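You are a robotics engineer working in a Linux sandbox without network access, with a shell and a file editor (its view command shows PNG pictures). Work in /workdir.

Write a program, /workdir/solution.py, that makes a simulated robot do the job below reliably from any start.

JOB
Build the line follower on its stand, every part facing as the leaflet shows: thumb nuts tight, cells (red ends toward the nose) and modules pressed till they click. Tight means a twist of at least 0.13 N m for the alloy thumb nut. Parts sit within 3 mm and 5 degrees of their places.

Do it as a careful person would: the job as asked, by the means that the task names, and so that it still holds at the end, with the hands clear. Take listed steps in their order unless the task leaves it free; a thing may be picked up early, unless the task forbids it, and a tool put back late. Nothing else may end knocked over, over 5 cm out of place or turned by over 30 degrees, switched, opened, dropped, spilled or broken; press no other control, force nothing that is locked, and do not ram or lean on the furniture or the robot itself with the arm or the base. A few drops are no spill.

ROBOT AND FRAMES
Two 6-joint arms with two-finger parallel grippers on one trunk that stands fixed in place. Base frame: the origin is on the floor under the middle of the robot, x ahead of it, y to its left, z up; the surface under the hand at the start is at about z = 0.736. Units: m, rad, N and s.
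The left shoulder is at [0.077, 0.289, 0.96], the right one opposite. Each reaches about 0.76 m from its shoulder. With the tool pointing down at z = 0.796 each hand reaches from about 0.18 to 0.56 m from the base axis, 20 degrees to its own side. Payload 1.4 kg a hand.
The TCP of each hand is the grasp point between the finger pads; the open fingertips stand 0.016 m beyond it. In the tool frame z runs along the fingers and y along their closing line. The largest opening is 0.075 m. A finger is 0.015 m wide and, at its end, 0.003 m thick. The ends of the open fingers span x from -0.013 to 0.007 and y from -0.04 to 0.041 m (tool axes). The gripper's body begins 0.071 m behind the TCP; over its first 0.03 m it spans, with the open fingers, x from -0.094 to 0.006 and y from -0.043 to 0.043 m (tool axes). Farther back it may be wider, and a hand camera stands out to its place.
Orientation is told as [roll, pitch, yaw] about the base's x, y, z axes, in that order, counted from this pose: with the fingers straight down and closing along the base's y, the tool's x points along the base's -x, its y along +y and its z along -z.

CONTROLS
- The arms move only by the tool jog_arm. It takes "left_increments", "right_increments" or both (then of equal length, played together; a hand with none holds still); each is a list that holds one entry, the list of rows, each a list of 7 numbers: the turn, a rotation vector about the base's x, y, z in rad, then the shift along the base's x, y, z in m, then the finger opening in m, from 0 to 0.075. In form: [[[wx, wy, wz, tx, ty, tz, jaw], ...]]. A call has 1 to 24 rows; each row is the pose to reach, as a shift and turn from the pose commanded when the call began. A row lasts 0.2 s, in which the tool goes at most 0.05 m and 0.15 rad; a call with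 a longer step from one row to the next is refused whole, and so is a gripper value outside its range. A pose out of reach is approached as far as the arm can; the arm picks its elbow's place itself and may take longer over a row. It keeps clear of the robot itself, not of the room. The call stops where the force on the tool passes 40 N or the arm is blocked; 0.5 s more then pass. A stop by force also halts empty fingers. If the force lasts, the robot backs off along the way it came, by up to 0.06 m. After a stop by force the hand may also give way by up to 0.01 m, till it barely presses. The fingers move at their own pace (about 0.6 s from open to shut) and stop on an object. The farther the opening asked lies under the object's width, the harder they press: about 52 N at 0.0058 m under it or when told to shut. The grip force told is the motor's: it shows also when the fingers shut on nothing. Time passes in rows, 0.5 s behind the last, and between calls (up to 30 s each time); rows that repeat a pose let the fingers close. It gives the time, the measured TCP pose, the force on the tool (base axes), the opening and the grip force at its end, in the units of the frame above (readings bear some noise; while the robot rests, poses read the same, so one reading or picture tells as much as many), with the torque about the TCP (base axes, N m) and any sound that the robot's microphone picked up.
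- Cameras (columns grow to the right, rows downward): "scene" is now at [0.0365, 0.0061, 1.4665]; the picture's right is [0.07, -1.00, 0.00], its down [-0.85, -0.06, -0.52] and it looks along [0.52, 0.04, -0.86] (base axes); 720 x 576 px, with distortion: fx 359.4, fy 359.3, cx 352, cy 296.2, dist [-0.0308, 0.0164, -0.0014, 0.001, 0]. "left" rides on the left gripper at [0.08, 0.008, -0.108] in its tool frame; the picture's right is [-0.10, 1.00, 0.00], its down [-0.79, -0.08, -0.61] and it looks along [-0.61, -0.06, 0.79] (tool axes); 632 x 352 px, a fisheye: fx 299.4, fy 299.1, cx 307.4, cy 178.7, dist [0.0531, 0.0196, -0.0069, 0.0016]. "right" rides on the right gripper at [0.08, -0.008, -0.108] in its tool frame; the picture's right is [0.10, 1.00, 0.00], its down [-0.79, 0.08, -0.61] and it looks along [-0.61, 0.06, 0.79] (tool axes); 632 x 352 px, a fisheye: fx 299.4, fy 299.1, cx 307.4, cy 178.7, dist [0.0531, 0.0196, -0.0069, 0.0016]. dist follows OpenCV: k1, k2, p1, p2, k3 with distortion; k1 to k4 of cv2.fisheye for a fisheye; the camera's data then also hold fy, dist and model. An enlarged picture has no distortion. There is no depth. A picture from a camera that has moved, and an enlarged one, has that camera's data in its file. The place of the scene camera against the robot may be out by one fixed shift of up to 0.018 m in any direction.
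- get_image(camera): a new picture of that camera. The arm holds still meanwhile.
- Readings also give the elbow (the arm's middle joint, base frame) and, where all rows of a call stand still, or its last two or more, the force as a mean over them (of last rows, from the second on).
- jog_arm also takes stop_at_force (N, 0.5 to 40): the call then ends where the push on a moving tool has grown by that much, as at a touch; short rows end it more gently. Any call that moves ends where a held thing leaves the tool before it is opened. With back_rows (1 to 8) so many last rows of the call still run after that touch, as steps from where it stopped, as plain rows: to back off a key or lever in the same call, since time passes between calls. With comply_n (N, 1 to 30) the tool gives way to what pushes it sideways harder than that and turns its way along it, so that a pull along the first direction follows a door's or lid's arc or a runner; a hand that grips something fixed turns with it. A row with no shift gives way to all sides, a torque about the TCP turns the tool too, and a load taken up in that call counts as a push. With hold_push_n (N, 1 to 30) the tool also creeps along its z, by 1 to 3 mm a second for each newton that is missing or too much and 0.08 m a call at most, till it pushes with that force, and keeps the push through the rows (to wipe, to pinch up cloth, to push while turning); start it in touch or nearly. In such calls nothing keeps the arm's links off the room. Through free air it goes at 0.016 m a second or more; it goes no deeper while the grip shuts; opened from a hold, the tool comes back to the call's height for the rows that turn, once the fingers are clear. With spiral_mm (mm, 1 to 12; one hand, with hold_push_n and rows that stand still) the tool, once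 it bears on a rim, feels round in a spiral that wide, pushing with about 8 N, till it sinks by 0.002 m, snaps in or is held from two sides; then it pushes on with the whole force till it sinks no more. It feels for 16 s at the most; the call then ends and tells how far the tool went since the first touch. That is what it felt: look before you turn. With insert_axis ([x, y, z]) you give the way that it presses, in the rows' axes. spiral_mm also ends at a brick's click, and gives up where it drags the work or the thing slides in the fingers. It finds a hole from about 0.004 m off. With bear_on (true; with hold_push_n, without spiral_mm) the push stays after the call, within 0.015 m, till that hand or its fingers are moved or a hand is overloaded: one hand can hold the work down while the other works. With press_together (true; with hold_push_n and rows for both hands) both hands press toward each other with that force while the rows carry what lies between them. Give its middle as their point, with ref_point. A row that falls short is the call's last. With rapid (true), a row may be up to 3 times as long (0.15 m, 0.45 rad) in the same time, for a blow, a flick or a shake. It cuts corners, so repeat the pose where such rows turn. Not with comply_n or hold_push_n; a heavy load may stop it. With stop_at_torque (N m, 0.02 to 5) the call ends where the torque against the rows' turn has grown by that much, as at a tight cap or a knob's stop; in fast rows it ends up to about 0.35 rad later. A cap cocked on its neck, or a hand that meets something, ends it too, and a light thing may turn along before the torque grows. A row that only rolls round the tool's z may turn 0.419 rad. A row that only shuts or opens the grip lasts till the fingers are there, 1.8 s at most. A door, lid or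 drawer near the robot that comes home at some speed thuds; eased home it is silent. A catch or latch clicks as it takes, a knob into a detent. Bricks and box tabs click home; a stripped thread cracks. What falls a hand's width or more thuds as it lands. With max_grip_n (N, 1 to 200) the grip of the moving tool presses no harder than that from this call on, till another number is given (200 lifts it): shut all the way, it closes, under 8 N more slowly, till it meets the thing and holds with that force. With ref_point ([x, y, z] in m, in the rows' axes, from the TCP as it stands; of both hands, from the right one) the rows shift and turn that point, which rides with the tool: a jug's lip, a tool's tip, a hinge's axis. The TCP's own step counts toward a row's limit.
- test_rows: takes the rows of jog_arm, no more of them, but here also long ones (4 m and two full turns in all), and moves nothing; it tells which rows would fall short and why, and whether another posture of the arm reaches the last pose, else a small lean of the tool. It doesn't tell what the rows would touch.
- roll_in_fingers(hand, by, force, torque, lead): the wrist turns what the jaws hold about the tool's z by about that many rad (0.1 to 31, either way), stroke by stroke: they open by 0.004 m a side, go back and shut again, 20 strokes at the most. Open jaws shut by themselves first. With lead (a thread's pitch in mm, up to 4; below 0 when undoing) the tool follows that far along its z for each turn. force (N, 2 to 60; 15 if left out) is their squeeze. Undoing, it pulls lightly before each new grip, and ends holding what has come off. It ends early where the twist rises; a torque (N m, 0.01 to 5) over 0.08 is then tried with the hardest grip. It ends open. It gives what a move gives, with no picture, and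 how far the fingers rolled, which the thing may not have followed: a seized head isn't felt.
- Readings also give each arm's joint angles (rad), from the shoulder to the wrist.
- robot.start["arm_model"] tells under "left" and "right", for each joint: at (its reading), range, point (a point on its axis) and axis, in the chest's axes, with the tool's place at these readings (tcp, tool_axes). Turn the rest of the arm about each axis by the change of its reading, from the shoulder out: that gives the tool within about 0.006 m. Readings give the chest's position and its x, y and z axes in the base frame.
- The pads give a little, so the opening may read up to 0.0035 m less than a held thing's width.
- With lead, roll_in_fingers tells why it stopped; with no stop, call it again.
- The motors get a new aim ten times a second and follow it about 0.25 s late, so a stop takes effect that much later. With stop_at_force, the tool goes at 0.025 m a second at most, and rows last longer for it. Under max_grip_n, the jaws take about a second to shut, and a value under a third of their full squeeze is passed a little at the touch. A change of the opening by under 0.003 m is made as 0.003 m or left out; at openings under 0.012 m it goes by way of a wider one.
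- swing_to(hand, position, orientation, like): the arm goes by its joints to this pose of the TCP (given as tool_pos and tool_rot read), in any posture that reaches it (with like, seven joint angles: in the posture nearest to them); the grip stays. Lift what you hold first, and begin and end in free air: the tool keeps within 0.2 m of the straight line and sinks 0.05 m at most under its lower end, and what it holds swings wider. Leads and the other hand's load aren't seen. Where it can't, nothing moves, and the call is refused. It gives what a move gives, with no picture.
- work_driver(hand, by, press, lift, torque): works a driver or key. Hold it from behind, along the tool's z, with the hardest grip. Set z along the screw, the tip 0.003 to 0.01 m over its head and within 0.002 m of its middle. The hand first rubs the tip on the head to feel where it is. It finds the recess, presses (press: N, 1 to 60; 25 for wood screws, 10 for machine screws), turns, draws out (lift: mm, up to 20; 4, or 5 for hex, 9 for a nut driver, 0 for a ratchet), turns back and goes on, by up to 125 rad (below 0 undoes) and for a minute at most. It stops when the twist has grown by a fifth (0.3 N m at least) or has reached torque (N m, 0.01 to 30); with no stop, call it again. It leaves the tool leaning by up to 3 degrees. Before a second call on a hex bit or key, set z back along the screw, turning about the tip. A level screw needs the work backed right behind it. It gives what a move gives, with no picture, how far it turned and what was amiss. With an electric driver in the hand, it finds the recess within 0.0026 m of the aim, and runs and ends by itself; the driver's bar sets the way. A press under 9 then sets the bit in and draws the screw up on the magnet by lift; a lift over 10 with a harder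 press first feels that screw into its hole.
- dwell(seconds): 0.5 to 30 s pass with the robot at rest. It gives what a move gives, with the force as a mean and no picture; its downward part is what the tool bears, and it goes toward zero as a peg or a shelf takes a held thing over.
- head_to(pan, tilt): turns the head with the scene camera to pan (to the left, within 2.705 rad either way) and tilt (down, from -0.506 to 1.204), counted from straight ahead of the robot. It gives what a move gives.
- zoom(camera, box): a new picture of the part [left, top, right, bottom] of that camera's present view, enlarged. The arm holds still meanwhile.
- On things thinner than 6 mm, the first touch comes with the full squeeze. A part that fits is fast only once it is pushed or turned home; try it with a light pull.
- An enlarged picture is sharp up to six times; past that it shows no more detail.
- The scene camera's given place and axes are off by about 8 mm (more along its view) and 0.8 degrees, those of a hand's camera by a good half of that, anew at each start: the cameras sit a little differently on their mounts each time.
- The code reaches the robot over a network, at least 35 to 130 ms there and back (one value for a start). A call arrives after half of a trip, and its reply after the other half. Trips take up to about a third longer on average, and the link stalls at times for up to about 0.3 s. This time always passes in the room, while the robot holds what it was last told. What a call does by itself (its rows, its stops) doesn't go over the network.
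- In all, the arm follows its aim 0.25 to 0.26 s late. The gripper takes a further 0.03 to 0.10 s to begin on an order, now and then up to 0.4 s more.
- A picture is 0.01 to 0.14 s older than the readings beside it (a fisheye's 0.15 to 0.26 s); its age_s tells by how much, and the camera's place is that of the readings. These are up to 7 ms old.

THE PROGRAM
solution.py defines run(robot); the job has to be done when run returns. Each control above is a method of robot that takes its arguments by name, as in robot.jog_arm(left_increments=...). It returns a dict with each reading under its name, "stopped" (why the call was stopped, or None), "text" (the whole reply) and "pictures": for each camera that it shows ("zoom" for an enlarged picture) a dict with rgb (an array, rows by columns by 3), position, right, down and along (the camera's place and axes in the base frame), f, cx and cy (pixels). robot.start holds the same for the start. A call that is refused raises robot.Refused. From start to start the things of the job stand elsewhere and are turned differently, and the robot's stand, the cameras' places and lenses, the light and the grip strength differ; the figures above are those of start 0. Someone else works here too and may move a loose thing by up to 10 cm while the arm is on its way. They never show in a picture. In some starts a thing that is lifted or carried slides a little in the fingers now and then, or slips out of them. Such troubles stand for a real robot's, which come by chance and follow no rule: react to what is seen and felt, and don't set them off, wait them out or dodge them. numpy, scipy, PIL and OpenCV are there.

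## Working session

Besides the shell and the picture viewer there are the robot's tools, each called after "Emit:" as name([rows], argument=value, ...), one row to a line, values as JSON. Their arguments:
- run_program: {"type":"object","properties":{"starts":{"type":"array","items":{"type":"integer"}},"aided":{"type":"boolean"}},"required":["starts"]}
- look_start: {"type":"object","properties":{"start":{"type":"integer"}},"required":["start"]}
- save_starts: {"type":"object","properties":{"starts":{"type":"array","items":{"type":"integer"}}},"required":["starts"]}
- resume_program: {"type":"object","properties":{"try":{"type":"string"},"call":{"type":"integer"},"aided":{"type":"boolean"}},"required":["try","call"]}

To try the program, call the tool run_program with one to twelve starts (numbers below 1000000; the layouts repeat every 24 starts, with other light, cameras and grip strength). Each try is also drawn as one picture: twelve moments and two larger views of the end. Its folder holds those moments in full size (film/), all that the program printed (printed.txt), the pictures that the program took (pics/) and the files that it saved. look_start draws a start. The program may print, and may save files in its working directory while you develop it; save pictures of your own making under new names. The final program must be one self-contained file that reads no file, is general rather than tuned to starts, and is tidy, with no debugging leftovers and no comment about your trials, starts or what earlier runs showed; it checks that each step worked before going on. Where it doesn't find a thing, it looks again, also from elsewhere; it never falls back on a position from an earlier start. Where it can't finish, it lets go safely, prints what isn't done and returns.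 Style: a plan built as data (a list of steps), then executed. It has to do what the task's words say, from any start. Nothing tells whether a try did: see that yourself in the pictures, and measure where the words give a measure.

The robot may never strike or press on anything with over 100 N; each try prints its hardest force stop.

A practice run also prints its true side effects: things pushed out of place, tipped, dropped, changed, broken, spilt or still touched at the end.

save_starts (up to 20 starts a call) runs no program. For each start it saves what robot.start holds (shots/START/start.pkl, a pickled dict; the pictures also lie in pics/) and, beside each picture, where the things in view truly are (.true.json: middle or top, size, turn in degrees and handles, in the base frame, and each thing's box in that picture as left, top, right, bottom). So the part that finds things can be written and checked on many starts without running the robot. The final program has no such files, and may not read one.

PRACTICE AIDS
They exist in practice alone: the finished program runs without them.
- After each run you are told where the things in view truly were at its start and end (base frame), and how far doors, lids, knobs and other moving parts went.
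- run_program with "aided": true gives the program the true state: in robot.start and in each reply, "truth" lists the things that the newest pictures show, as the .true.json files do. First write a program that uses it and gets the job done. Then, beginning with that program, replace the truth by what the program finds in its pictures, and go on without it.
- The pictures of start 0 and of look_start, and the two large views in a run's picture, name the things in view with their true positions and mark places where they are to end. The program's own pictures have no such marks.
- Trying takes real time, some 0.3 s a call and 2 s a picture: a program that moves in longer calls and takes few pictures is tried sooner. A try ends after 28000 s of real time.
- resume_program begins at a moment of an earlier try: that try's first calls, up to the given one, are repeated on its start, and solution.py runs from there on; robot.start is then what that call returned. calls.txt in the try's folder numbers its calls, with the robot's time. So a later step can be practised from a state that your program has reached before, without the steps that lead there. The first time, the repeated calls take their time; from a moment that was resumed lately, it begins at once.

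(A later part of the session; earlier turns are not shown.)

Emit:
run_program(starts=[224,225,226,227,228,229,230,231])

```text
start 224: the program ran to its end; ended at 1599 s after 843 calls; force stops 0; side effects: none; picture: runs/082_start224/film.png
truly, at the start (base frame, m): drive unit middle [0.507, 0.421, 0.777], turned -84.0 degrees; drive unit middle [0.517, 0.321, 0.777], turned -84.0 degrees; clamp bar middle [0.461, 0.493, 0.76], turned -84.0 degrees; upper deck middle [0.615, -0.159, 0.761], turned -84.0 degrees; lithium cell middle [0.426, 0.56, 0.742], turned -106.0 degrees; line sensor middle [0.491, -0.077, 0.752], turned 140.0 degrees; lithium cell middle [0.43, 0.304, 0.754], turned -84.0 degrees; line sensor middle [0.674, -0.166, 0.752], turned -123.0 degrees; alloy thumb nut middle [0.61, 0.192, 0.751], turned -132.0 degrees; alloy thumb nut middle [0.422, 0.131, 0.751], turned 170.0 degrees; alloy thumb nut middle [0.431, -0.101, 0.751], turned -157.0 degrees; controller board middle [0.674, -0.346, 0.739], turned 136.0 degrees; driver module middle [0.518, -0.36, 0.739], turned -53.0 degrees; buzzer module middle [0.369, 0.043, 0.742], turned 178.0 degrees; range sensor middle [0.397, -0.228, 0.741], turned 162.0 degrees; robot chassis middle [0.522, 0.104, 0.782], turned -84.0 degrees
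truly, at the end (base frame, m): drive unit middle [0.574, -0.006, 0.781], turned 95.0 degrees; drive unit middle [0.493, -0.014, 0.781], turned -84.0 degrees; clamp bar middle [0.533, -0.01, 0.796], turned -86.0 degrees; upper deck middle [0.523, 0.092, 0.803], turned -84.0 degrees; lithium cell middle [0.506, 0.09, 0.78], turned -84.0 degrees; line sensor middle [0.539, 0.22, 0.778], turned 96.0 degrees; lithium cell middle [0.541, 0.094, 0.78], turned -84.0 degrees; line sensor middle [0.481, 0.214, 0.778], turned 95.0 degrees; alloy thumb nut middle [0.529, 0.032, 0.808], turned 154.0 degrees; alloy thumb nut middle [0.517, 0.152, 0.808], turned 131.0 degrees; alloy thumb nut middle [0.534, -0.01, 0.805], turned -42.0 degrees; controller board middle [0.526, 0.064, 0.811], turned -84.0 degrees; driver module middle [0.523, 0.094, 0.813], turned -84.0 degrees; buzzer module middle [0.52, 0.123, 0.813], turned 96.0 degrees; range sensor middle [0.514, 0.181, 0.787], turned -84.0 degrees

start 225: the program ran to its end; ended at 1632 s after 801 calls; force stops 0; side effects: none; picture: runs/082_start225/film.png
truly, at the start (base frame, m): drive unit middle [0.533, 0.276, 0.791], turned -90.0 degrees; drive unit middle [0.534, 0.176, 0.791], turned -90.0 degrees; clamp bar middle [0.495, 0.352, 0.774], turned -90.0 degrees; upper deck middle [0.584, -0.312, 0.775], turned -90.0 degrees; lithium cell middle [0.528, 0.426, 0.756], turned 21.0 degrees; line sensor middle [0.618, -0.117, 0.766], turned -115.0 degrees; lithium cell middle [0.633, 0.167, 0.768], turned -56.0 degrees; line sensor middle [0.636, -0.432, 0.766], turned -151.0 degrees; alloy thumb nut middle [0.562, -0.2, 0.765], turned 126.0 degrees; alloy thumb nut middle [0.406, -0.236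, 0.765], turned -30.0 degrees; alloy thumb nut middle [0.329, -0.041, 0.753], turned 143.0 degrees; controller board middle [0.42, -0.457, 0.766], turned -178.0 degrees; driver module middle [0.396, -0.147, 0.768], turned -122.0 degrees; buzzer module middle [0.651, -0.341, 0.768], turned 133.0 degrees; range sensor middle [0.382, -0.301, 0.764], turned -180.0 degrees; robot chassis middle [0.518, -0.042, 0.796], turned -90.0 degrees
truly, at the end (base frame, m): drive unit middle [0.477, -0.156, 0.795], turned -89.0 degrees; drive unit middle [0.559, -0.155, 0.795], turned 90.0 degrees; clamp bar middle [0.519, -0.155, 0.81], turned -90.0 degrees; upper deck middle [0.517, -0.054, 0.817], turned -89.0 degrees; lithium cell middle [0.535, -0.054, 0.794], turned -90.0 degrees; line sensor middle [0.545, 0.072, 0.792], turned 90.0 degrees; lithium cell middle [0.5, -0.054, 0.794], turned -89.0 degrees; line sensor middle [0.487, 0.072, 0.792], turned 90.0 degrees; alloy thumb nut middle [0.518, -0.114, 0.822], turned 85.0 degrees; alloy thumb nut middle [0.518, -0.156, 0.819], turned -145.0 degrees; alloy thumb nut middle [0.517, 0.006, 0.822], turned -108.0 degrees; controller board middle [0.517, -0.083, 0.825], turned -89.0 degrees; driver module middle [0.517, -0.052, 0.827], turned -89.0 degrees; buzzer module middle [0.517, -0.023, 0.827], turned -90.0 degrees; range sensor middle [0.516, 0.036, 0.801], turned -89.0 degrees

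start 226: the program ran to its end; ended at 1568 s after 865 calls; force stops 0; side effects: none; picture: runs/082_start226/film.png
truly, at the start (base frame, m): drive unit middle [0.466, 0.317, 0.791], turned -80.0 degrees; drive unit middle [0.483, 0.219, 0.791], turned -80.0 degrees; clamp bar middle [0.415, 0.386, 0.774], turned -80.0 degrees; upper deck middle [0.614, -0.254, 0.775], turned -80.0 degrees; lithium cell middle [0.335, 0.424, 0.764], turned 118.0 degrees; line sensor middle [0.622, -0.088, 0.766], turned -166.0 degrees; lithium cell middle [0.391, 0.139, 0.768], turned -73.0 degrees; line sensor middle [0.634, -0.387, 0.766], turned -73.0 degrees; alloy thumb nut middle [0.476, -0.202, 0.765], turned 177.0 degrees; alloy thumb nut middle [0.293, -0.031, 0.753], turned 128.0 degrees; alloy thumb nut middle [0.398, -0.051, 0.765], turned -153.0 degrees; controller board middle [0.394, -0.157, 0.763], turned 102.0 degrees; driver module middle [0.389, -0.277, 0.756], turned -24.0 degrees; buzzer module middle [0.679, -0.231, 0.768], turned 148.0 degrees; range sensor middle [0.582, -0.441, 0.755], turned 101.0 degrees; robot chassis middle [0.503, 0.002, 0.796], turned -80.0 degrees
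truly, at the end (base frame, m): drive unit middle [0.563, -0.104, 0.795], turned 100.0 degrees; drive unit middle [0.483, -0.118, 0.795], turned -80.0 degrees; clamp bar middle [0.523, -0.111, 0.81], turned -81.0 degrees; upper deck middle [0.505, -0.01, 0.817], turned -80.0 degrees; lithium cell middle [0.488, -0.014, 0.794], turned -80.0 degrees; line sensor middle [0.512, 0.118, 0.792], turned -80.0 degrees; lithium cell middle [0.522, -0.008, 0.794], turned -80.0 degrees; line sensor middle [0.455, 0.108, 0.792], turned -80.0 degrees; alloy thumb nut middle [0.515, -0.07, 0.822], turned -91.0 degrees; alloy thumb nut middle [0.523, -0.111, 0.819], turned 40.0 degrees; alloy thumb nut middle [0.495, 0.048, 0.822], turned 164.0 degrees; controller board middle [0.51, -0.039, 0.825], turned -80.0 degrees; driver module middle [0.505, -0.008, 0.827], turned -79.0 degrees; buzzer module middle [0.5, 0.02, 0.827], turned -80.0 degrees; range sensor middle [0.489, 0.078, 0.801], turned -80.0 degrees

start 227: the program ran to its end; ended at 1798 s after 1008 calls; force stops 0; side effects: none; picture: runs/082_start227/film.png
truly, at the start (base frame, m): drive unit middle [0.643, 0.293, 0.792], turned -101.0 degrees; drive unit middle [0.624, 0.195, 0.792], turned -101.0 degrees; clamp bar middle [0.621, 0.376, 0.775], turned -101.0 degrees; upper deck middle [0.576, -0.293, 0.776], turned -101.0 degrees; lithium cell middle [0.469, 0.245, 0.765], turned 180.0 degrees; line sensor middle [0.631, -0.162, 0.767], turned -106.0 degrees; lithium cell middle [0.535, 0.204, 0.769], turned -101.0 degrees; line sensor middle [0.399, -0.116, 0.755], turned 143.0 degrees; alloy thumb nut middle [0.487, 0.039, 0.766], turned -165.0 degrees; alloy thumb nut middle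 [0.449, -0.018, 0.766], turned -130.0 degrees; alloy thumb nut middle [0.252, -0.238, 0.754], turned 53.0 degrees; controller board middle [0.424, -0.47, 0.755], turned 103.0 degrees; driver module middle [0.481, -0.253, 0.769], turned -53.0 degrees; buzzer module middle [0.535, -0.472, 0.757], turned -93.0 degrees; range sensor middle [0.367, -0.217, 0.756], turned 24.0 degrees; robot chassis middle [0.565, -0.015, 0.797], turned -101.0 degrees
truly, at the end (base frame, m): drive unit middle [0.583, -0.135, 0.796], turned 79.0 degrees; drive unit middle [0.503, -0.119, 0.796], turned -101.0 degrees; clamp bar middle [0.543, -0.127, 0.811], turned -101.0 degrees; upper deck middle [0.562, -0.026, 0.818], turned -100.0 degrees; lithium cell middle [0.58, -0.03, 0.795], turned -101.0 degrees; line sensor middle [0.615, 0.092, 0.793], turned -101.0 degrees; lithium cell middle [0.545, -0.023, 0.795], turned -101.0 degrees; line sensor middle [0.558, 0.103, 0.793], turned -101.0 degrees; alloy thumb nut middle [0.574, 0.032, 0.823], turned 88.0 degrees; alloy thumb nut middle [0.551, -0.086, 0.823], turned -143.0 degrees; alloy thumb nut middle [0.543, -0.127, 0.82], turned -32.0 degrees; controller board middle [0.557, -0.055, 0.826], turned -101.0 degrees; driver module middle [0.563, -0.024, 0.828], turned -100.0 degrees; buzzer module middle [0.568, 0.004, 0.828], turned 80.0 degrees; range sensor middle [0.579, 0.062, 0.802], turned -101.0 degrees

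start 228: the program ran to its end; ended at 1509 s after 834 calls; force stops 0; side effects: none; picture: runs/082_start228/film.png
truly, at the start (base frame, m): drive unit middle [0.47, 0.47, 0.778], turned -82.0 degrees; drive unit middle [0.483, 0.371, 0.778], turned -82.0 degrees; clamp bar middle [0.422, 0.541, 0.761], turned -82.0 degrees; upper deck middle [0.598, -0.106, 0.762], turned -82.0 degrees; lithium cell middle [0.395, 0.635, 0.743], turned 73.0 degrees; line sensor middle [0.446, -0.031, 0.753], turned -82.0 degrees; lithium cell middle [0.587, 0.363, 0.755], turned 76.0 degrees; line sensor middle [0.651, -0.199, 0.753], turned -152.0 degrees; alloy thumb nut middle [0.594, 0.145, 0.752], turned -96.0 degrees; alloy thumb nut middle [0.513, -0.158, 0.752], turned -167.0 degrees; alloy thumb nut middle [0.367, -0.098, 0.74], turned -113.0 degrees; controller board middle [0.412, -0.262, 0.749], turned -88.0 degrees; driver module middle [0.569, -0.238, 0.755], turned -52.0 degrees; buzzer module middle [0.556, -0.177, 0.755], turned -75.0 degrees; range sensor middle [0.483, -0.277, 0.754], turned -78.0 degrees; robot chassis middle [0.496, 0.154, 0.783], turned -82.0 degrees
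truly, at the end (base frame, m): drive unit middle [0.553, 0.046, 0.782], turned 98.0 degrees; drive unit middle [0.472, 0.035, 0.782], turned -82.0 degrees; clamp bar middle [0.512, 0.04, 0.797], turned -79.0 degrees; upper deck middle [0.498, 0.141, 0.804], turned -82.0 degrees; lithium cell middle [0.516, 0.144, 0.781], turned -83.0 degrees; line sensor middle [0.51, 0.27, 0.78], turned -82.0 degrees; lithium cell middle [0.481, 0.139, 0.781], turned -82.0 degrees; line sensor middle [0.452, 0.262, 0.78], turned -82.0 degrees; alloy thumb nut middle [0.49, 0.201, 0.809], turned -27.0 degrees; alloy thumb nut middle [0.507, 0.082, 0.809], turned 177.0 degrees; alloy thumb nut middle [0.512, 0.041, 0.806], turned 74.0 degrees; controller board middle [0.501, 0.112, 0.812], turned -82.0 degrees; driver module middle [0.497, 0.143, 0.814], turned -81.0 degrees; buzzer module middle [0.493, 0.172, 0.815], turned -81.0 degrees; range sensor middle [0.486, 0.231, 0.788], turned -82.0 degrees

start 229: the program ran to its end; ended at 1505 s after 822 calls; force stops 0; side effects: none; picture: runs/082_start229/film.png
truly, at the start (base frame, m): drive unit middle [0.625, 0.2, 0.79], turned -101.0 degrees; drive unit middle [0.605, 0.102, 0.79], turned -101.0 degrees; clamp bar middle [0.603, 0.283, 0.773], turned -101.0 degrees; upper deck middle [0.555, -0.385, 0.774], turned -101.0 degrees; lithium cell middle [0.437, -0.033, 0.767], turned -89.0 degrees; line sensor middle [0.434, -0.283, 0.765], turned 94.0 degrees; lithium cell middle [0.512, 0.088, 0.767], turned 65.0 degrees; line sensor middle [0.359, -0.152, 0.753], turned 131.0 degrees; alloy thumb nut middle [0.566, -0.287, 0.764], turned 103.0 degrees; alloy thumb nut middle [0.475, -0.408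, 0.764], turned 96.0 degrees; alloy thumb nut middle [0.387, -0.556, 0.752], turned -94.0 degrees; controller board middle [0.507, -0.573, 0.752], turned -89.0 degrees; driver module middle [0.317, -0.515, 0.755], turned -116.0 degrees; buzzer module middle [0.368, -0.363, 0.767], turned 140.0 degrees; range sensor middle [0.337, -0.266, 0.754], turned 88.0 degrees; robot chassis middle [0.545, -0.107, 0.795], turned -101.0 degrees
truly, at the end (base frame, m): drive unit middle [0.563, -0.226, 0.794], turned 79.0 degrees; drive unit middle [0.483, -0.211, 0.794], turned -102.0 degrees; clamp bar middle [0.522, -0.218, 0.809], turned -102.0 degrees; upper deck middle [0.543, -0.118, 0.816], turned -101.0 degrees; lithium cell middle [0.56, -0.122, 0.793], turned -101.0 degrees; line sensor middle [0.595, 0.0, 0.791], turned 79.0 degrees; lithium cell middle [0.525, -0.115, 0.793], turned -101.0 degrees; line sensor middle [0.538, 0.011, 0.791], turned -101.0 degrees; alloy thumb nut middle [0.531, -0.177, 0.821], turned 65.0 degrees; alloy thumb nut middle [0.523, -0.219, 0.818], turned -25.0 degrees; alloy thumb nut middle [0.554, -0.06, 0.821], turned -83.0 degrees; controller board middle [0.537, -0.147, 0.824], turned -101.0 degrees; driver module middle [0.543, -0.116, 0.826], turned -100.0 degrees; buzzer module middle [0.548, -0.088, 0.827], turned 79.0 degrees; range sensor middle [0.56, -0.03, 0.8], turned -101.0 degrees

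start 230: the program ran to its end; ended at 1330 s after 715 calls; force stops 0; side effects: none; picture: runs/082_start230/film.png
truly, at the start (base frame, m): drive unit middle [0.53, 0.259, 0.783], turned -92.0 degrees; drive unit middle [0.526, 0.159, 0.783], turned -92.0 degrees; clamp bar middle [0.495, 0.337, 0.765], turned -92.0 degrees; upper deck middle [0.555, -0.331, 0.767], turned -92.0 degrees; lithium cell middle [0.611, 0.275, 0.759], turned 99.0 degrees; line sensor middle [0.614, -0.244, 0.757], turned 73.0 degrees; lithium cell middle [0.437, 0.154, 0.759], turned -92.0 degrees; line sensor middle [0.396, -0.292, 0.757], turned 2.0 degrees; alloy thumb nut middle [0.407, -0.125, 0.756], turned -168.0 degrees; alloy thumb nut middle [0.324, -0.164, 0.744], turned -118.0 degrees; alloy thumb nut middle [0.64, -0.312, 0.756], turned 157.0 degrees; controller board middle [0.408, -0.48, 0.757], turned 136.0 degrees; driver module middle [0.491, -0.466, 0.759], turned -48.0 degrees; buzzer module middle [0.335, -0.313, 0.747], turned -156.0 degrees; range sensor middle [0.547, -0.506, 0.751], turned -90.0 degrees; robot chassis middle [0.5, -0.057, 0.787], turned -92.0 degrees
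truly, at the end (base frame, m): drive unit middle [0.537, -0.173, 0.787], turned 88.0 degrees; drive unit middle [0.456, -0.169, 0.786], turned -92.0 degrees; clamp bar middle [0.496, -0.171, 0.802], turned 87.0 degrees; upper deck middle [0.5, -0.07, 0.809], turned -92.0 degrees; lithium cell middle [0.482, -0.068, 0.785], turned -92.0 degrees; line sensor middle [0.475, 0.058, 0.784], turned 88.0 degrees; lithium cell middle [0.517, -0.07, 0.785], turned -92.0 degrees; line sensor middle [0.533, 0.056, 0.784], turned 88.0 degrees; alloy thumb nut middle [0.502, -0.009, 0.813], turned -165.0 degrees; alloy thumb nut middle [0.496, -0.171, 0.811], turned 86.0 degrees; alloy thumb nut middle [0.498, -0.129, 0.813], turned 99.0 degrees; controller board middle [0.498, -0.099, 0.817], turned -92.0 degrees; driver module middle [0.5, -0.068, 0.819], turned -92.0 degrees; buzzer module middle [0.5, -0.039, 0.819], turned -91.0 degrees; range sensor middle [0.503, 0.021, 0.792], turned -92.0 degrees

start 231: the program ran to its end; ended at 1625 s after 884 calls; force stops 0; side effects: none; picture: runs/082_start231/film.png
truly, at the start (base frame, m): drive unit middle [0.491, 0.499, 0.782], turned -78.0 degrees; drive unit middle [0.511, 0.401, 0.782], turned -78.0 degrees; clamp bar middle [0.439, 0.567, 0.765], turned -79.0 degrees; upper deck middle [0.654, -0.068, 0.766], turned -79.0 degrees; lithium cell middle [0.357, 0.483, 0.759], turned -9.0 degrees; line sensor middle [0.535, 0.001, 0.757], turned -174.0 degrees; lithium cell middle [0.426, 0.376, 0.759], turned -79.0 degrees; line sensor middle [0.482, -0.147, 0.757], turned -15.0 degrees; alloy thumb nut middle [0.635, 0.154, 0.756], turned -15.0 degrees; alloy thumb nut middle [0.374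, -0.043, 0.744], turned -6.0 degrees; alloy thumb nut middle [0.496, -0.276, 0.746], turned -7.0 degrees; controller board middle [0.632, -0.287, 0.745], turned -133.0 degrees; driver module middle [0.697, -0.238, 0.747], turned 9.0 degrees; buzzer module middle [0.743, -0.08, 0.759], turned -48.0 degrees; range sensor middle [0.431, -0.01, 0.751], turned -170.0 degrees; robot chassis middle [0.537, 0.185, 0.787], turned -79.0 degrees
truly, at the end (base frame, m): drive unit middle [0.599, 0.081, 0.786], turned 102.0 degrees; drive unit middle [0.519, 0.065, 0.786], turned -79.0 degrees; clamp bar middle [0.558, 0.073, 0.801], turned -79.0 degrees; upper deck middle [0.539, 0.173, 0.808], turned -79.0 degrees; lithium cell middle [0.522, 0.169, 0.785], turned -79.0 degrees; line sensor middle [0.542, 0.302, 0.783], turned 101.0 degrees; lithium cell middle [0.556, 0.176, 0.785], turned -79.0 degrees; line sensor middle [0.486, 0.291, 0.783], turned -79.0 degrees; alloy thumb nut middle [0.527, 0.232, 0.813], turned -19.0 degrees; alloy thumb nut middle [0.559, 0.073, 0.81], turned 0.0 degrees; alloy thumb nut middle [0.551, 0.114, 0.813], turned -75.0 degrees; controller board middle [0.545, 0.144, 0.816], turned -78.0 degrees; driver module middle [0.539, 0.175, 0.818], turned -79.0 degrees; buzzer module middle [0.533, 0.203, 0.818], turned -79.0 degrees; range sensor middle [0.521, 0.261, 0.792], turned -78.0 degrees
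```

```bash
cd /workdir; wc -c runs/082_start*/printed.txt; for d in runs/082_start*; do echo $d thud $(grep -c thud $d/calls.txt) snap $(grep -c "snap\|click" $d/calls.txt) crack $(grep -c crack $d/calls.txt); done; head -5 runs/082_start227/calls.txt | cut -c1-200
```

```text
0 runs/082_start224/printed.txt
0 runs/082_start225/printed.txt
0 runs/082_start226/printed.txt
0 runs/082_start227/printed.txt
0 runs/082_start228/printed.txt
0 runs/082_start229/printed.txt
0 runs/082_start230/printed.txt
0 runs/082_start231/printed.txt
0 total
runs/082_start224 thud 0 snap 0 crack 0
runs/082_start225 thud 0 snap 0 crack 0
runs/082_start226 thud 0 snap 0 crack 0
runs/082_start227 thud 0 snap 0 crack 0
runs/082_start228 thud 0 snap 0 crack 0
runs/082_start229 thud 0 snap 0 crack 0
runs/082_start230 thud 0 snap 0 crack 0
runs/082_start231 thud 0 snap 0 crack 0
1 0.1 s zoom
2 3.0 s zoom
3 4.1 s jog_arm
4 4.5 s zoom
5 5.0 s zoom
```

View /workdir/runs/082_start227/film.png

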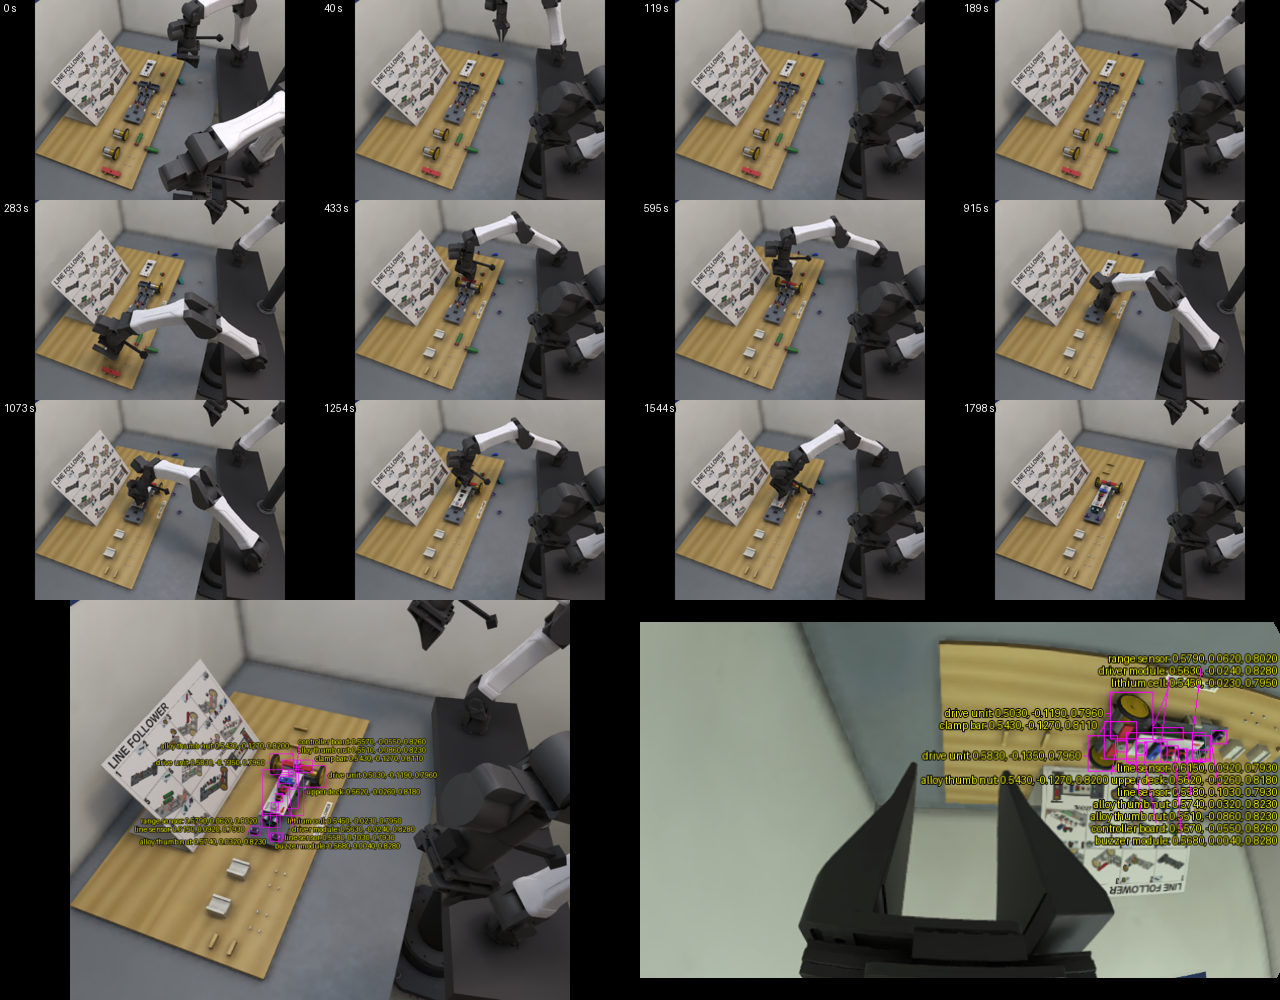

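Emit:
run_program(starts=[208,209,210,211,212,213,214,215])

```text
start 208: the program ran to its end; ended at 1456 s after 770 calls; force stops 0; side effects: none; picture: runs/083_start208/film.png
truly, at the start (base frame, m): drive unit middle [0.615, 0.276, 0.784], turned -102.0 degrees; drive unit middle [0.593, 0.179, 0.784], turned -102.0 degrees; clamp bar middle [0.595, 0.36, 0.766], turned -103.0 degrees; upper deck middle [0.534, -0.308, 0.768], turned -103.0 degrees; lithium cell middle [0.509, 0.324, 0.76], turned 91.0 degrees; line sensor middle [0.611, -0.15, 0.758], turned -175.0 degrees; lithium cell middle [0.505, 0.19, 0.76], turned -103.0 degrees; line sensor middle [0.378, 0.04, 0.746], turned 4.0 degrees; alloy thumb nut middle [0.476, -0.213, 0.757], turned -103.0 degrees; alloy thumb nut middle [0.448, 0.067, 0.757], turned 166.0 degrees; alloy thumb nut middle [0.408, -0.398, 0.757], turned -156.0 degrees; controller board middle [0.403, -0.503, 0.746], turned -85.0 degrees; driver module middle [0.517, -0.458, 0.76], turned -166.0 degrees; buzzer module middle [0.616, -0.364, 0.761], turned 136.0 degrees; range sensor middle [0.355, -0.291, 0.759], turned -19.0 degrees
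truly, at the end (base frame, m): drive unit middle [0.543, -0.148, 0.788], turned 78.0 degrees; drive unit middle [0.463, -0.131, 0.788], turned -102.0 degrees; clamp bar middle [0.503, -0.14, 0.803], turned -100.0 degrees; upper deck middle [0.526, -0.04, 0.81], turned -102.0 degrees; lithium cell middle [0.509, -0.037, 0.786], turned -103.0 degrees; line sensor middle [0.581, 0.076, 0.785], turned -103.0 degrees; lithium cell middle [0.543, -0.044, 0.786], turned -103.0 degrees; line sensor middle [0.525, 0.089, 0.785], turned -102.0 degrees; alloy thumb nut middle [0.513, -0.099, 0.814], turned 137.0 degrees; alloy thumb nut middle [0.539, 0.018, 0.814], turned -93.0 degrees; alloy thumb nut middle [0.504, -0.14, 0.812], turned -141.0 degrees; controller board middle [0.519, -0.068, 0.818], turned -102.0 degrees; driver module middle [0.526, -0.038, 0.82], turned -102.0 degrees; buzzer module middle [0.532, -0.01, 0.82], turned 78.0 degrees; range sensor middle [0.545, 0.047, 0.793], turned -101.0 degrees

start 209: the program ran to its end; ended at 1626 s after 840 calls; force stops 0; side effects: none; picture: runs/083_start209/film.png
truly, at the start (base frame, m): drive unit middle [0.581, 0.223, 0.785], turned -97.0 degrees; drive unit middle [0.569, 0.124, 0.785], turned -97.0 degrees; clamp bar middle [0.554, 0.304, 0.767], turned -97.0 degrees; upper deck middle [0.554, -0.366, 0.769], turned -97.0 degrees; lithium cell middle [0.372, -0.049, 0.75], turned 90.0 degrees; line sensor middle [0.427, -0.254, 0.759], turned -97.0 degrees; lithium cell middle [0.48, 0.127, 0.762], turned -97.0 degrees; line sensor middle [0.324, -0.307, 0.747], turned -129.0 degrees; alloy thumb nut middle [0.644, -0.079, 0.758], turned 74.0 degrees; alloy thumb nut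 middle [0.312, -0.419, 0.746], turned 65.0 degrees; alloy thumb nut middle [0.348, -0.45, 0.758], turned 158.0 degrees; controller board middle [0.388, -0.532, 0.747], turned 70.0 degrees; driver module middle [0.447, -0.489, 0.761], turned -150.0 degrees; buzzer module middle [0.329, -0.282, 0.748], turned -124.0 degrees; range sensor middle [0.493, -0.559, 0.748], turned -68.0 degrees; robot chassis middle [0.524, -0.089, 0.79], turned -97.0 degrees
truly, at the end (base frame, m): drive unit middle [0.55, -0.207, 0.789], turned 83.0 degrees; drive unit middle [0.468, -0.196, 0.789], turned -97.0 degrees; clamp bar middle [0.509, -0.201, 0.804], turned -98.0 degrees; upper deck middle [0.522, -0.101, 0.811], turned -98.0 degrees; lithium cell middle [0.54, -0.103, 0.788], turned -97.0 degrees; line sensor middle [0.567, 0.021, 0.786], turned 82.0 degrees; lithium cell middle [0.505, -0.098, 0.788], turned -97.0 degrees; line sensor middle [0.51, 0.028, 0.786], turned 83.0 degrees; alloy thumb nut middle [0.514, -0.16, 0.815], turned 39.0 degrees; alloy thumb nut middle [0.509, -0.202, 0.813], turned -25.0 degrees; alloy thumb nut middle [0.53, -0.041, 0.815], turned 176.0 degrees; controller board middle [0.517, -0.13, 0.819], turned -97.0 degrees; driver module middle [0.522, -0.099, 0.821], turned -97.0 degrees; buzzer module middle [0.526, -0.07, 0.821], turned -98.0 degrees; range sensor middle [0.534, -0.011, 0.794], turned -98.0 degrees

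start 210: the program ran to its end; ended at 1516 s after 798 calls; force stops 0; side effects: none; picture: runs/083_start210/film.png
truly, at the start (base frame, m): drive unit middle [0.469, 0.491, 0.787], turned -79.0 degrees; drive unit middle [0.488, 0.393, 0.787], turned -79.0 degrees; clamp bar middle [0.417, 0.56, 0.769], turned -79.0 degrees; upper deck middle [0.629, -0.076, 0.771], turned -79.0 degrees; lithium cell middle [0.351, 0.619, 0.751], turned -133.0 degrees; line sensor middle [0.633, 0.134, 0.761], turned -172.0 degrees; lithium cell middle [0.403, 0.368, 0.763], turned -79.0 degrees; line sensor middle [0.621, -0.236, 0.761], turned 69.0 degrees; alloy thumb nut middle [0.487, -0.041, 0.76], turned -87.0 degrees; alloy thumb nut middle [0.43, -0.071, 0.76], turned -68.0 degrees; alloy thumb nut middle [0.677, -0.194, 0.76], turned 18.0 degrees; controller board middle [0.443, -0.281, 0.749], turned -35.0 degrees; driver module middle [0.71, -0.123, 0.763], turned -165.0 degrees; buzzer module middle [0.418, -0.23, 0.751], turned -109.0 degrees; range sensor middle [0.373, 0.022, 0.75], turned 13.0 degrees; robot chassis middle [0.513, 0.177, 0.791], turned -79.0 degrees
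truly, at the end (base frame, m): drive unit middle [0.574, 0.074, 0.791], turned 101.0 degrees; drive unit middle [0.494, 0.057, 0.79], turned -79.0 degrees; clamp bar middle [0.534, 0.065, 0.806], turned -79.0 degrees; upper deck middle [0.514, 0.165, 0.813], turned -79.0 degrees; lithium cell middle [0.497, 0.162, 0.789], turned -79.0 degrees; line sensor middle [0.519, 0.295, 0.788], turned 101.0 degrees; lithium cell middle [0.532, 0.169, 0.789], turned -79.0 degrees; line sensor middle [0.462, 0.284, 0.788], turned -79.0 degrees; alloy thumb nut middle [0.503, 0.224, 0.817], turned 61.0 degrees; alloy thumb nut middle [0.534, 0.066, 0.815], turned 135.0 degrees; alloy thumb nut middle [0.526, 0.107, 0.817], turned -98.0 degrees; controller board middle [0.519, 0.137, 0.821], turned -78.0 degrees; driver module middle [0.514, 0.167, 0.823], turned -79.0 degrees; buzzer module middle [0.508, 0.196, 0.823], turned 101.0 degrees; range sensor middle [0.497, 0.254, 0.796], turned -79.0 degrees

start 211: the program ran to its end; ended at 1633 s after 899 calls; force stops 0; side effects: none; picture: runs/083_start211/film.png
truly, at the start (base frame, m): drive unit middle [0.461, 0.467, 0.784], turned -82.0 degrees; drive unit middle [0.475, 0.368, 0.784], turned -82.0 degrees; clamp bar middle [0.413, 0.538, 0.767], turned -82.0 degrees; upper deck middle [0.59, -0.109, 0.768], turned -82.0 degrees; lithium cell middle [0.372, 0.182, 0.761], turned -124.0 degrees; line sensor middle [0.611, 0.001, 0.759], turned -172.0 degrees; lithium cell middle [0.381, 0.295, 0.761], turned -72.0 degrees; line sensor middle [0.336, 0.063, 0.747], turned 38.0 degrees; alloy thumb nut middle [0.605, 0.05, 0.758], turned -119.0 degrees; alloy thumb nut middle [0.403,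 -0.037, 0.758], turned 5.0 degrees; alloy thumb nut middle [0.659, -0.079, 0.758], turned 143.0 degrees; controller board middle [0.674, -0.179, 0.759], turned -93.0 degrees; driver module middle [0.494, -0.203, 0.761], turned -109.0 degrees; buzzer module middle [0.417, -0.138, 0.761], turned -149.0 degrees; range sensor middle [0.596, -0.289, 0.753], turned -96.0 degrees; robot chassis middle [0.488, 0.15, 0.789], turned -82.0 degrees
truly, at the end (base frame, m): drive unit middle [0.544, 0.043, 0.788], turned 99.0 degrees; drive unit middle [0.463, 0.031, 0.788], turned -82.0 degrees; clamp bar middle [0.504, 0.038, 0.803], turned -80.0 degrees; upper deck middle [0.49, 0.139, 0.81], turned -82.0 degrees; lithium cell middle [0.507, 0.141, 0.787], turned -82.0 degrees; line sensor middle [0.501, 0.267, 0.785], turned 98.0 degrees; lithium cell middle [0.472, 0.136, 0.787], turned -82.0 degrees; line sensor middle [0.444, 0.259, 0.785], turned -82.0 degrees; alloy thumb nut middle [0.504, 0.037, 0.812], turned -161.0 degrees; alloy thumb nut middle [0.482, 0.198, 0.815], turned -31.0 degrees; alloy thumb nut middle [0.498, 0.079, 0.815], turned 149.0 degrees; controller board middle [0.494, 0.11, 0.818], turned -82.0 degrees; driver module middle [0.49, 0.141, 0.82], turned -82.0 degrees; buzzer module middle [0.485, 0.17, 0.82], turned -82.0 degrees; range sensor middle [0.477, 0.228, 0.794], turned -82.0 degrees

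start 212: the program ran to its end; ended at 1679 s after 894 calls; force stops 0; side effects: none; picture: runs/083_start212/film.png
truly, at the start (base frame, m): drive unit middle [0.472, 0.401, 0.775], turned -79.0 degrees; drive unit middle [0.49, 0.303, 0.775], turned -79.0 degrees; clamp bar middle [0.421, 0.47, 0.758], turned -80.0 degrees; upper deck middle [0.625, -0.168, 0.759], turned -80.0 degrees; lithium cell middle [0.338, 0.34, 0.752], turned -139.0 degrees; line sensor middle [0.63, 0.119, 0.75], turned 119.0 degrees; lithium cell middle [0.404, 0.279, 0.752], turned -80.0 degrees; line sensor middle [0.415, -0.251, 0.738], turned -153.0 degrees; alloy thumb nut middle [0.659, 0.024, 0.749], turned 35.0 degrees; alloy thumb nut middle [0.3, -0.251, 0.737], turned 133.0 degrees; alloy thumb nut middle [0.663, -0.384, 0.737], turned 174.0 degrees; controller board middle [0.496, -0.381, 0.738], turned -16.0 degrees; driver module middle [0.514, -0.174, 0.752], turned -180.0 degrees; buzzer module middle [0.687, -0.267, 0.752], turned 170.0 degrees; range sensor middle [0.558, -0.257, 0.751], turned -36.0 degrees; robot chassis middle [0.512, 0.086, 0.78], turned -80.0 degrees
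truly, at the end (base frame, m): drive unit middle [0.574, -0.019, 0.779], turned 100.0 degrees; drive unit middle [0.493, -0.033, 0.779], turned -80.0 degrees; clamp bar middle [0.533, -0.026, 0.794], turned -80.0 degrees; upper deck middle [0.514, 0.075, 0.801], turned -80.0 degrees; lithium cell middle [0.497, 0.071, 0.778], turned -80.0 degrees; line sensor middle [0.521, 0.204, 0.776], turned -79.0 degrees; lithium cell middle [0.532, 0.078, 0.778], turned -79.0 degrees; line sensor middle [0.464, 0.193, 0.776], turned 100.0 degrees; alloy thumb nut middle [0.533, -0.026, 0.803], turned -67.0 degrees; alloy thumb nut middle [0.504, 0.133, 0.806], turned 116.0 degrees; alloy thumb nut middle [0.525, 0.015, 0.806], turned 162.0 degrees; controller board middle [0.519, 0.046, 0.809], turned -80.0 degrees; driver module middle [0.514, 0.077, 0.811], turned -80.0 degrees; buzzer module middle [0.509, 0.105, 0.811], turned -79.0 degrees; range sensor middle [0.499, 0.163, 0.785], turned -80.0 degrees

start 213: the program ran to its end; ended at 1521 s after 859 calls; force stops 0; side effects: none; picture: runs/083_start213/film.png
truly, at the start (base frame, m): drive unit middle [0.456, 0.486, 0.785], turned -78.0 degrees; drive unit middle [0.477, 0.388, 0.785], turned -78.0 degrees; clamp bar middle [0.404, 0.554, 0.768], turned -78.0 degrees; upper deck middle [0.623, -0.08, 0.769], turned -78.0 degrees; lithium cell middle [0.325, 0.255, 0.756], turned 165.0 degrees; line sensor middle [0.478, -0.025, 0.76], turned 161.0 degrees; lithium cell middle [0.568, 0.357, 0.762], turned -62.0 degrees; line sensor middle [0.363, 0.018, 0.748], turned -79.0 degrees; alloy thumb nut middle [0.433, 0.071, 0.759], turned 100.0 degrees; alloy thumb nut middle [0.325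, 0.192, 0.747], turned -2.0 degrees; alloy thumb nut middle [0.575, -0.222, 0.759], turned -170.0 degrees; controller board middle [0.699, -0.125, 0.76], turned -100.0 degrees; driver module middle [0.634, -0.267, 0.75], turned -156.0 degrees; buzzer module middle [0.372, 0.054, 0.75], turned 83.0 degrees; range sensor middle [0.387, -0.072, 0.749], turned -22.0 degrees; robot chassis middle [0.504, 0.172, 0.79], turned -78.0 degrees
truly, at the end (base frame, m): drive unit middle [0.567, 0.069, 0.789], turned 102.0 degrees; drive unit middle [0.486, 0.052, 0.789], turned -78.0 degrees; clamp bar middle [0.526, 0.06, 0.804], turned -76.0 degrees; upper deck middle [0.505, 0.161, 0.811], turned -78.0 degrees; lithium cell middle [0.489, 0.157, 0.789], turned -79.0 degrees; line sensor middle [0.509, 0.29, 0.787], turned 102.0 degrees; line sensor middle [0.452, 0.278, 0.787], turned -78.0 degrees; alloy thumb nut middle [0.494, 0.219, 0.816], turned 90.0 degrees; alloy thumb nut middle [0.527, 0.061, 0.813], turned -97.0 degrees; alloy thumb nut middle [0.518, 0.102, 0.816], turned -91.0 degrees; controller board middle [0.511, 0.132, 0.819], turned -78.0 degrees; driver module middle [0.505, 0.163, 0.821], turned -79.0 degrees; buzzer module middle [0.499, 0.191, 0.822], turned 100.0 degrees; range sensor middle [0.488, 0.249, 0.795], turned -78.0 degrees

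start 214: the program ran to its end; ended at 1553 s after 842 calls; force stops 0; side effects: none; picture: runs/083_start214/film.png
truly, at the start (base frame, m): drive unit middle [0.503, 0.325, 0.786], turned -83.0 degrees; drive unit middle [0.515, 0.226, 0.786], turned -83.0 degrees; clamp bar middle [0.457, 0.397, 0.768], turned -83.0 degrees; upper deck middle [0.622, -0.253, 0.77], turned -83.0 degrees; lithium cell middle [0.378, 0.373, 0.763], turned 111.0 degrees; line sensor middle [0.471, -0.175, 0.761], turned -83.0 degrees; lithium cell middle [0.428, 0.207, 0.763], turned -83.0 degrees; line sensor middle [0.497, -0.472, 0.749], turned 124.0 degrees; alloy thumb nut middle [0.659, -0.065, 0.759], turned -131.0 degrees; alloy thumb nut middle [0.711, -0.223, 0.759], turned 149.0 degrees; alloy thumb nut middle [0.325, -0.032, 0.747], turned 124.0 degrees; controller board middle [0.569, -0.452, 0.748], turned -53.0 degrees; driver module middle [0.413, -0.065, 0.763], turned 1.0 degrees; buzzer module middle [0.679, -0.393, 0.763], turned -94.0 degrees; range sensor middle [0.382, -0.203, 0.75], turned -119.0 degrees
truly, at the end (base frame, m): drive unit middle [0.579, -0.1, 0.79], turned 97.0 degrees; drive unit middle [0.498, -0.109, 0.79], turned -83.0 degrees; clamp bar middle [0.538, -0.104, 0.805], turned 96.0 degrees; upper deck middle [0.526, -0.002, 0.812], turned -82.0 degrees; lithium cell middle [0.543, -0.001, 0.789], turned -83.0 degrees; line sensor middle [0.54, 0.126, 0.787], turned 97.0 degrees; lithium cell middle [0.509, -0.005, 0.789], turned -82.0 degrees; line sensor middle [0.482, 0.119, 0.787], turned 96.0 degrees; alloy thumb nut middle [0.519, 0.057, 0.816], turned 8.0 degrees; alloy thumb nut middle [0.533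, -0.062, 0.816], turned -131.0 degrees; alloy thumb nut middle [0.538, -0.104, 0.814], turned 78.0 degrees; controller board middle [0.529, -0.031, 0.82], turned -83.0 degrees; driver module middle [0.526, 0.0, 0.822], turned -82.0 degrees; buzzer module middle [0.522, 0.029, 0.822], turned -83.0 degrees; range sensor middle [0.515, 0.087, 0.796], turned -84.0 degrees

start 215: the program ran to its end; ended at 1749 s after 883 calls; force stops 0; side effects: none; picture: runs/083_start215/film.png
truly, at the start (base frame, m): drive unit middle [0.518, 0.399, 0.779], turned -89.0 degrees; drive unit middle [0.519, 0.299, 0.779], turned -89.0 degrees; clamp bar middle [0.48, 0.475, 0.761], turned -89.0 degrees; upper deck middle [0.572, -0.189, 0.763], turned -89.0 degrees; lithium cell middle [0.393, 0.357, 0.756], turned -66.0 degrees; line sensor middle [0.41, -0.03, 0.754], turned 4.0 degrees; lithium cell middle [0.613, 0.074, 0.756], turned 179.0 degrees; line sensor middle [0.397, 0.184, 0.754], turned 55.0 degrees; alloy thumb nut middle [0.418, -0.099, 0.752], turned 62.0 degrees; alloy thumb nut middle [0.438, -0.29, 0.752], turned -30.0 degrees; alloy thumb nut middle [0.385, -0.261, 0.752], turned -42.0 degrees; controller board middle [0.593, -0.307, 0.754], turned 137.0 degrees; driver module middle [0.391, -0.369, 0.744], turned 90.0 degrees; buzzer module middle [0.643, -0.191, 0.756], turned 131.0 degrees; range sensor middle [0.457, -0.36, 0.749], turned -97.0 degrees; robot chassis middle [0.504, 0.082, 0.784], turned -89.0 degrees
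truly, at the end (base frame, m): drive unit middle [0.546, -0.033, 0.783], turned 90.0 degrees; drive unit middle [0.464, -0.033, 0.783], turned -89.0 degrees; clamp bar middle [0.505, -0.033, 0.798], turned -87.0 degrees; upper deck middle [0.504, 0.069, 0.805], turned -90.0 degrees; lithium cell middle [0.521, 0.07, 0.782], turned -90.0 degrees; line sensor middle [0.474, 0.195, 0.78], turned -90.0 degrees; lithium cell middle [0.486, 0.069, 0.782], turned -90.0 degrees; line sensor middle [0.532, 0.196, 0.78], turned -89.0 degrees; alloy thumb nut middle [0.505, -0.032, 0.807], turned 87.0 degrees; alloy thumb nut middle [0.504, 0.01, 0.809], turned 99.0 degrees; alloy thumb nut middle [0.503, 0.13, 0.809], turned -78.0 degrees; controller board middle [0.504, 0.04, 0.813], turned -90.0 degrees; driver module middle [0.504, 0.071, 0.815], turned -90.0 degrees; buzzer module middle [0.504, 0.1, 0.815], turned -90.0 degrees; range sensor middle [0.503, 0.16, 0.789], turned -89.0 degrees
```

```bash
cd /workdir; wc -c runs/083_start*/printed.txt | tail -9; cat dev/bycall.py | cut -c1-200; cat dev/swings.py | cut -c1-200; python dev/swings.py 083_start213 | head -40
```

```text
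0 runs/083_start208/printed.txt
0 runs/083_start209/printed.txt
0 runs/083_start210/printed.txt
0 runs/083_start211/printed.txt
0 runs/083_start212/printed.txt
0 runs/083_start213/printed.txt
0 runs/083_start214/printed.txt
0 runs/083_start215/printed.txt
0 total
import sys,cv2,numpy as np,glob
run=sys.argv[1]; size=int(sys.argv[2]); ims=[]
calls=[int(l.split()[0]) for l in open(f'/workdir/runs/{run}/calls.txt') if 'zoom' in l]
pics=sorted(glob.glob(f'/workdir/runs/{run}/pics/*_zoom.png'),key=lambda f:int(f.split('/')[-1].split('_')[0]))
assert len(calls)==len(pics),(len(calls),len(pics))
want=set()
for a in sys.argv[3:]:
    lo,_,hi=a.partition('-');want|=set(range(int(lo),int(hi or lo)+1))
for n,f in zip(calls,pics):
    if n in want:
        im=cv2.imread(f); im=np.clip(im*(110/(im.mean()+5)),0,255).astype(np.uint8)
        im=cv2.resize(im,(size,size),interpolation=cv2.INTER_AREA); cv2.putText(im,str(n),(3,14),0,.5,(0,255,255),1); ims.append(im)
per=max(1,1600//size)
while len(ims)%per and len(ims)>per: ims.append(np.zeros_like(ims[0]))
cv2.imwrite('/workdir/pics/m1.png',np.vstack([np.hstack(ims[i:i+per]) for i in range(0,len(ims),per)]))
import sys,glob,json,numpy as np
run=sys.argv[1]
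L=[l.split() for l in open(f'/workdir/runs/{run}/calls.txt')]
calls=[int(l[0]) for l in L if l[-1]=='zoom']
pics=sorted(glob.glob(f'/workdir/runs/{run}/pics/*_zoom.json'),key=lambda f:int(f.split('/')[-1].split('_')[0]))
P={n:json.load(open(f)) for n,f in zip(calls,pics)}
def s(n): p=P[n]; return f"{n}:{p.get('camera',p.get('name',''))}{np.round(p['position'],2)}"
if len(sys.argv)>2:
    a,b=map(int,sys.argv[2].split('-'))
    for l in L:
        if l[0].isdigit() and a<=int(l[0])<=b: print(' '.join(l), s(int(l[0])) if int(l[0]) in P else '', (np.round(P[int(l[0])]['along'],2), round(P[int(l[0])]['f'])) if int(l[0]) in P else '')
else:
  for l in L:
    if l[-1]=='swing_to':
        n=int(l[0]); b=[c for c in calls if c<n]; a=[c for c in calls if c>n]
        print(n,l[1],s(b[-1]) if b else '',s(a[0]) if a else '')
8 7.5 7:[ 0.22 -0.41  1.09] 12:[0.49 0.01 1.03]
10 10.3 7:[ 0.22 -0.41  1.09] 12:[0.49 0.01 1.03]
28 57.0 26:[ 0.52 -0.08  1.03] 30:[0.4  0.29 1.04]
374 627.4 372:[0.52 0.11 0.94] 376:[ 0.51 -0.13  0.86]
394 660.2 389:[0.24 0.15 0.82] 396:[0.23 0.18 0.88]
505 880.2 503:[0.48 0.14 1.  ] 507:[ 0.58 -0.16  0.92]
520 905.2 515:[0.26 0.16 0.9 ] 522:[0.25 0.11 0.91]
586 1045.0 547:[0.44 0.16 0.95] 620:[0.45 0.17 0.95]
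607 1102.9 547:[0.44 0.16 0.95] 620:[0.45 0.17 0.95]
649 1169.3 647:[0.49 0.27 0.97] 651:[ 0.52 -0.33  0.84]
663 1194.1 658:[ 0.34 -0.01  0.83] 665:[0.29 0.19 0.9 ]
690 1236.6 688:[0.49 0.25 0.97] 692:[ 0.55 -0.11  0.81]
705 1263.2 700:[0.22 0.01 0.78] 707:[0.24 0.05 0.88]
736 1316.8 734:[ 0.26 -0.02  0.8 ] 738:[0.29 0.09 0.92]
821 1459.7 816:[0.27 0.09 0.91] 823:[0.22 0.02 0.86]
835 1483.7 830:[ 0.32 -0.05  0.91] 837:[0.3  0.1  0.79]
858 1519.8 856:[0.45 0.27 0.96] 
```

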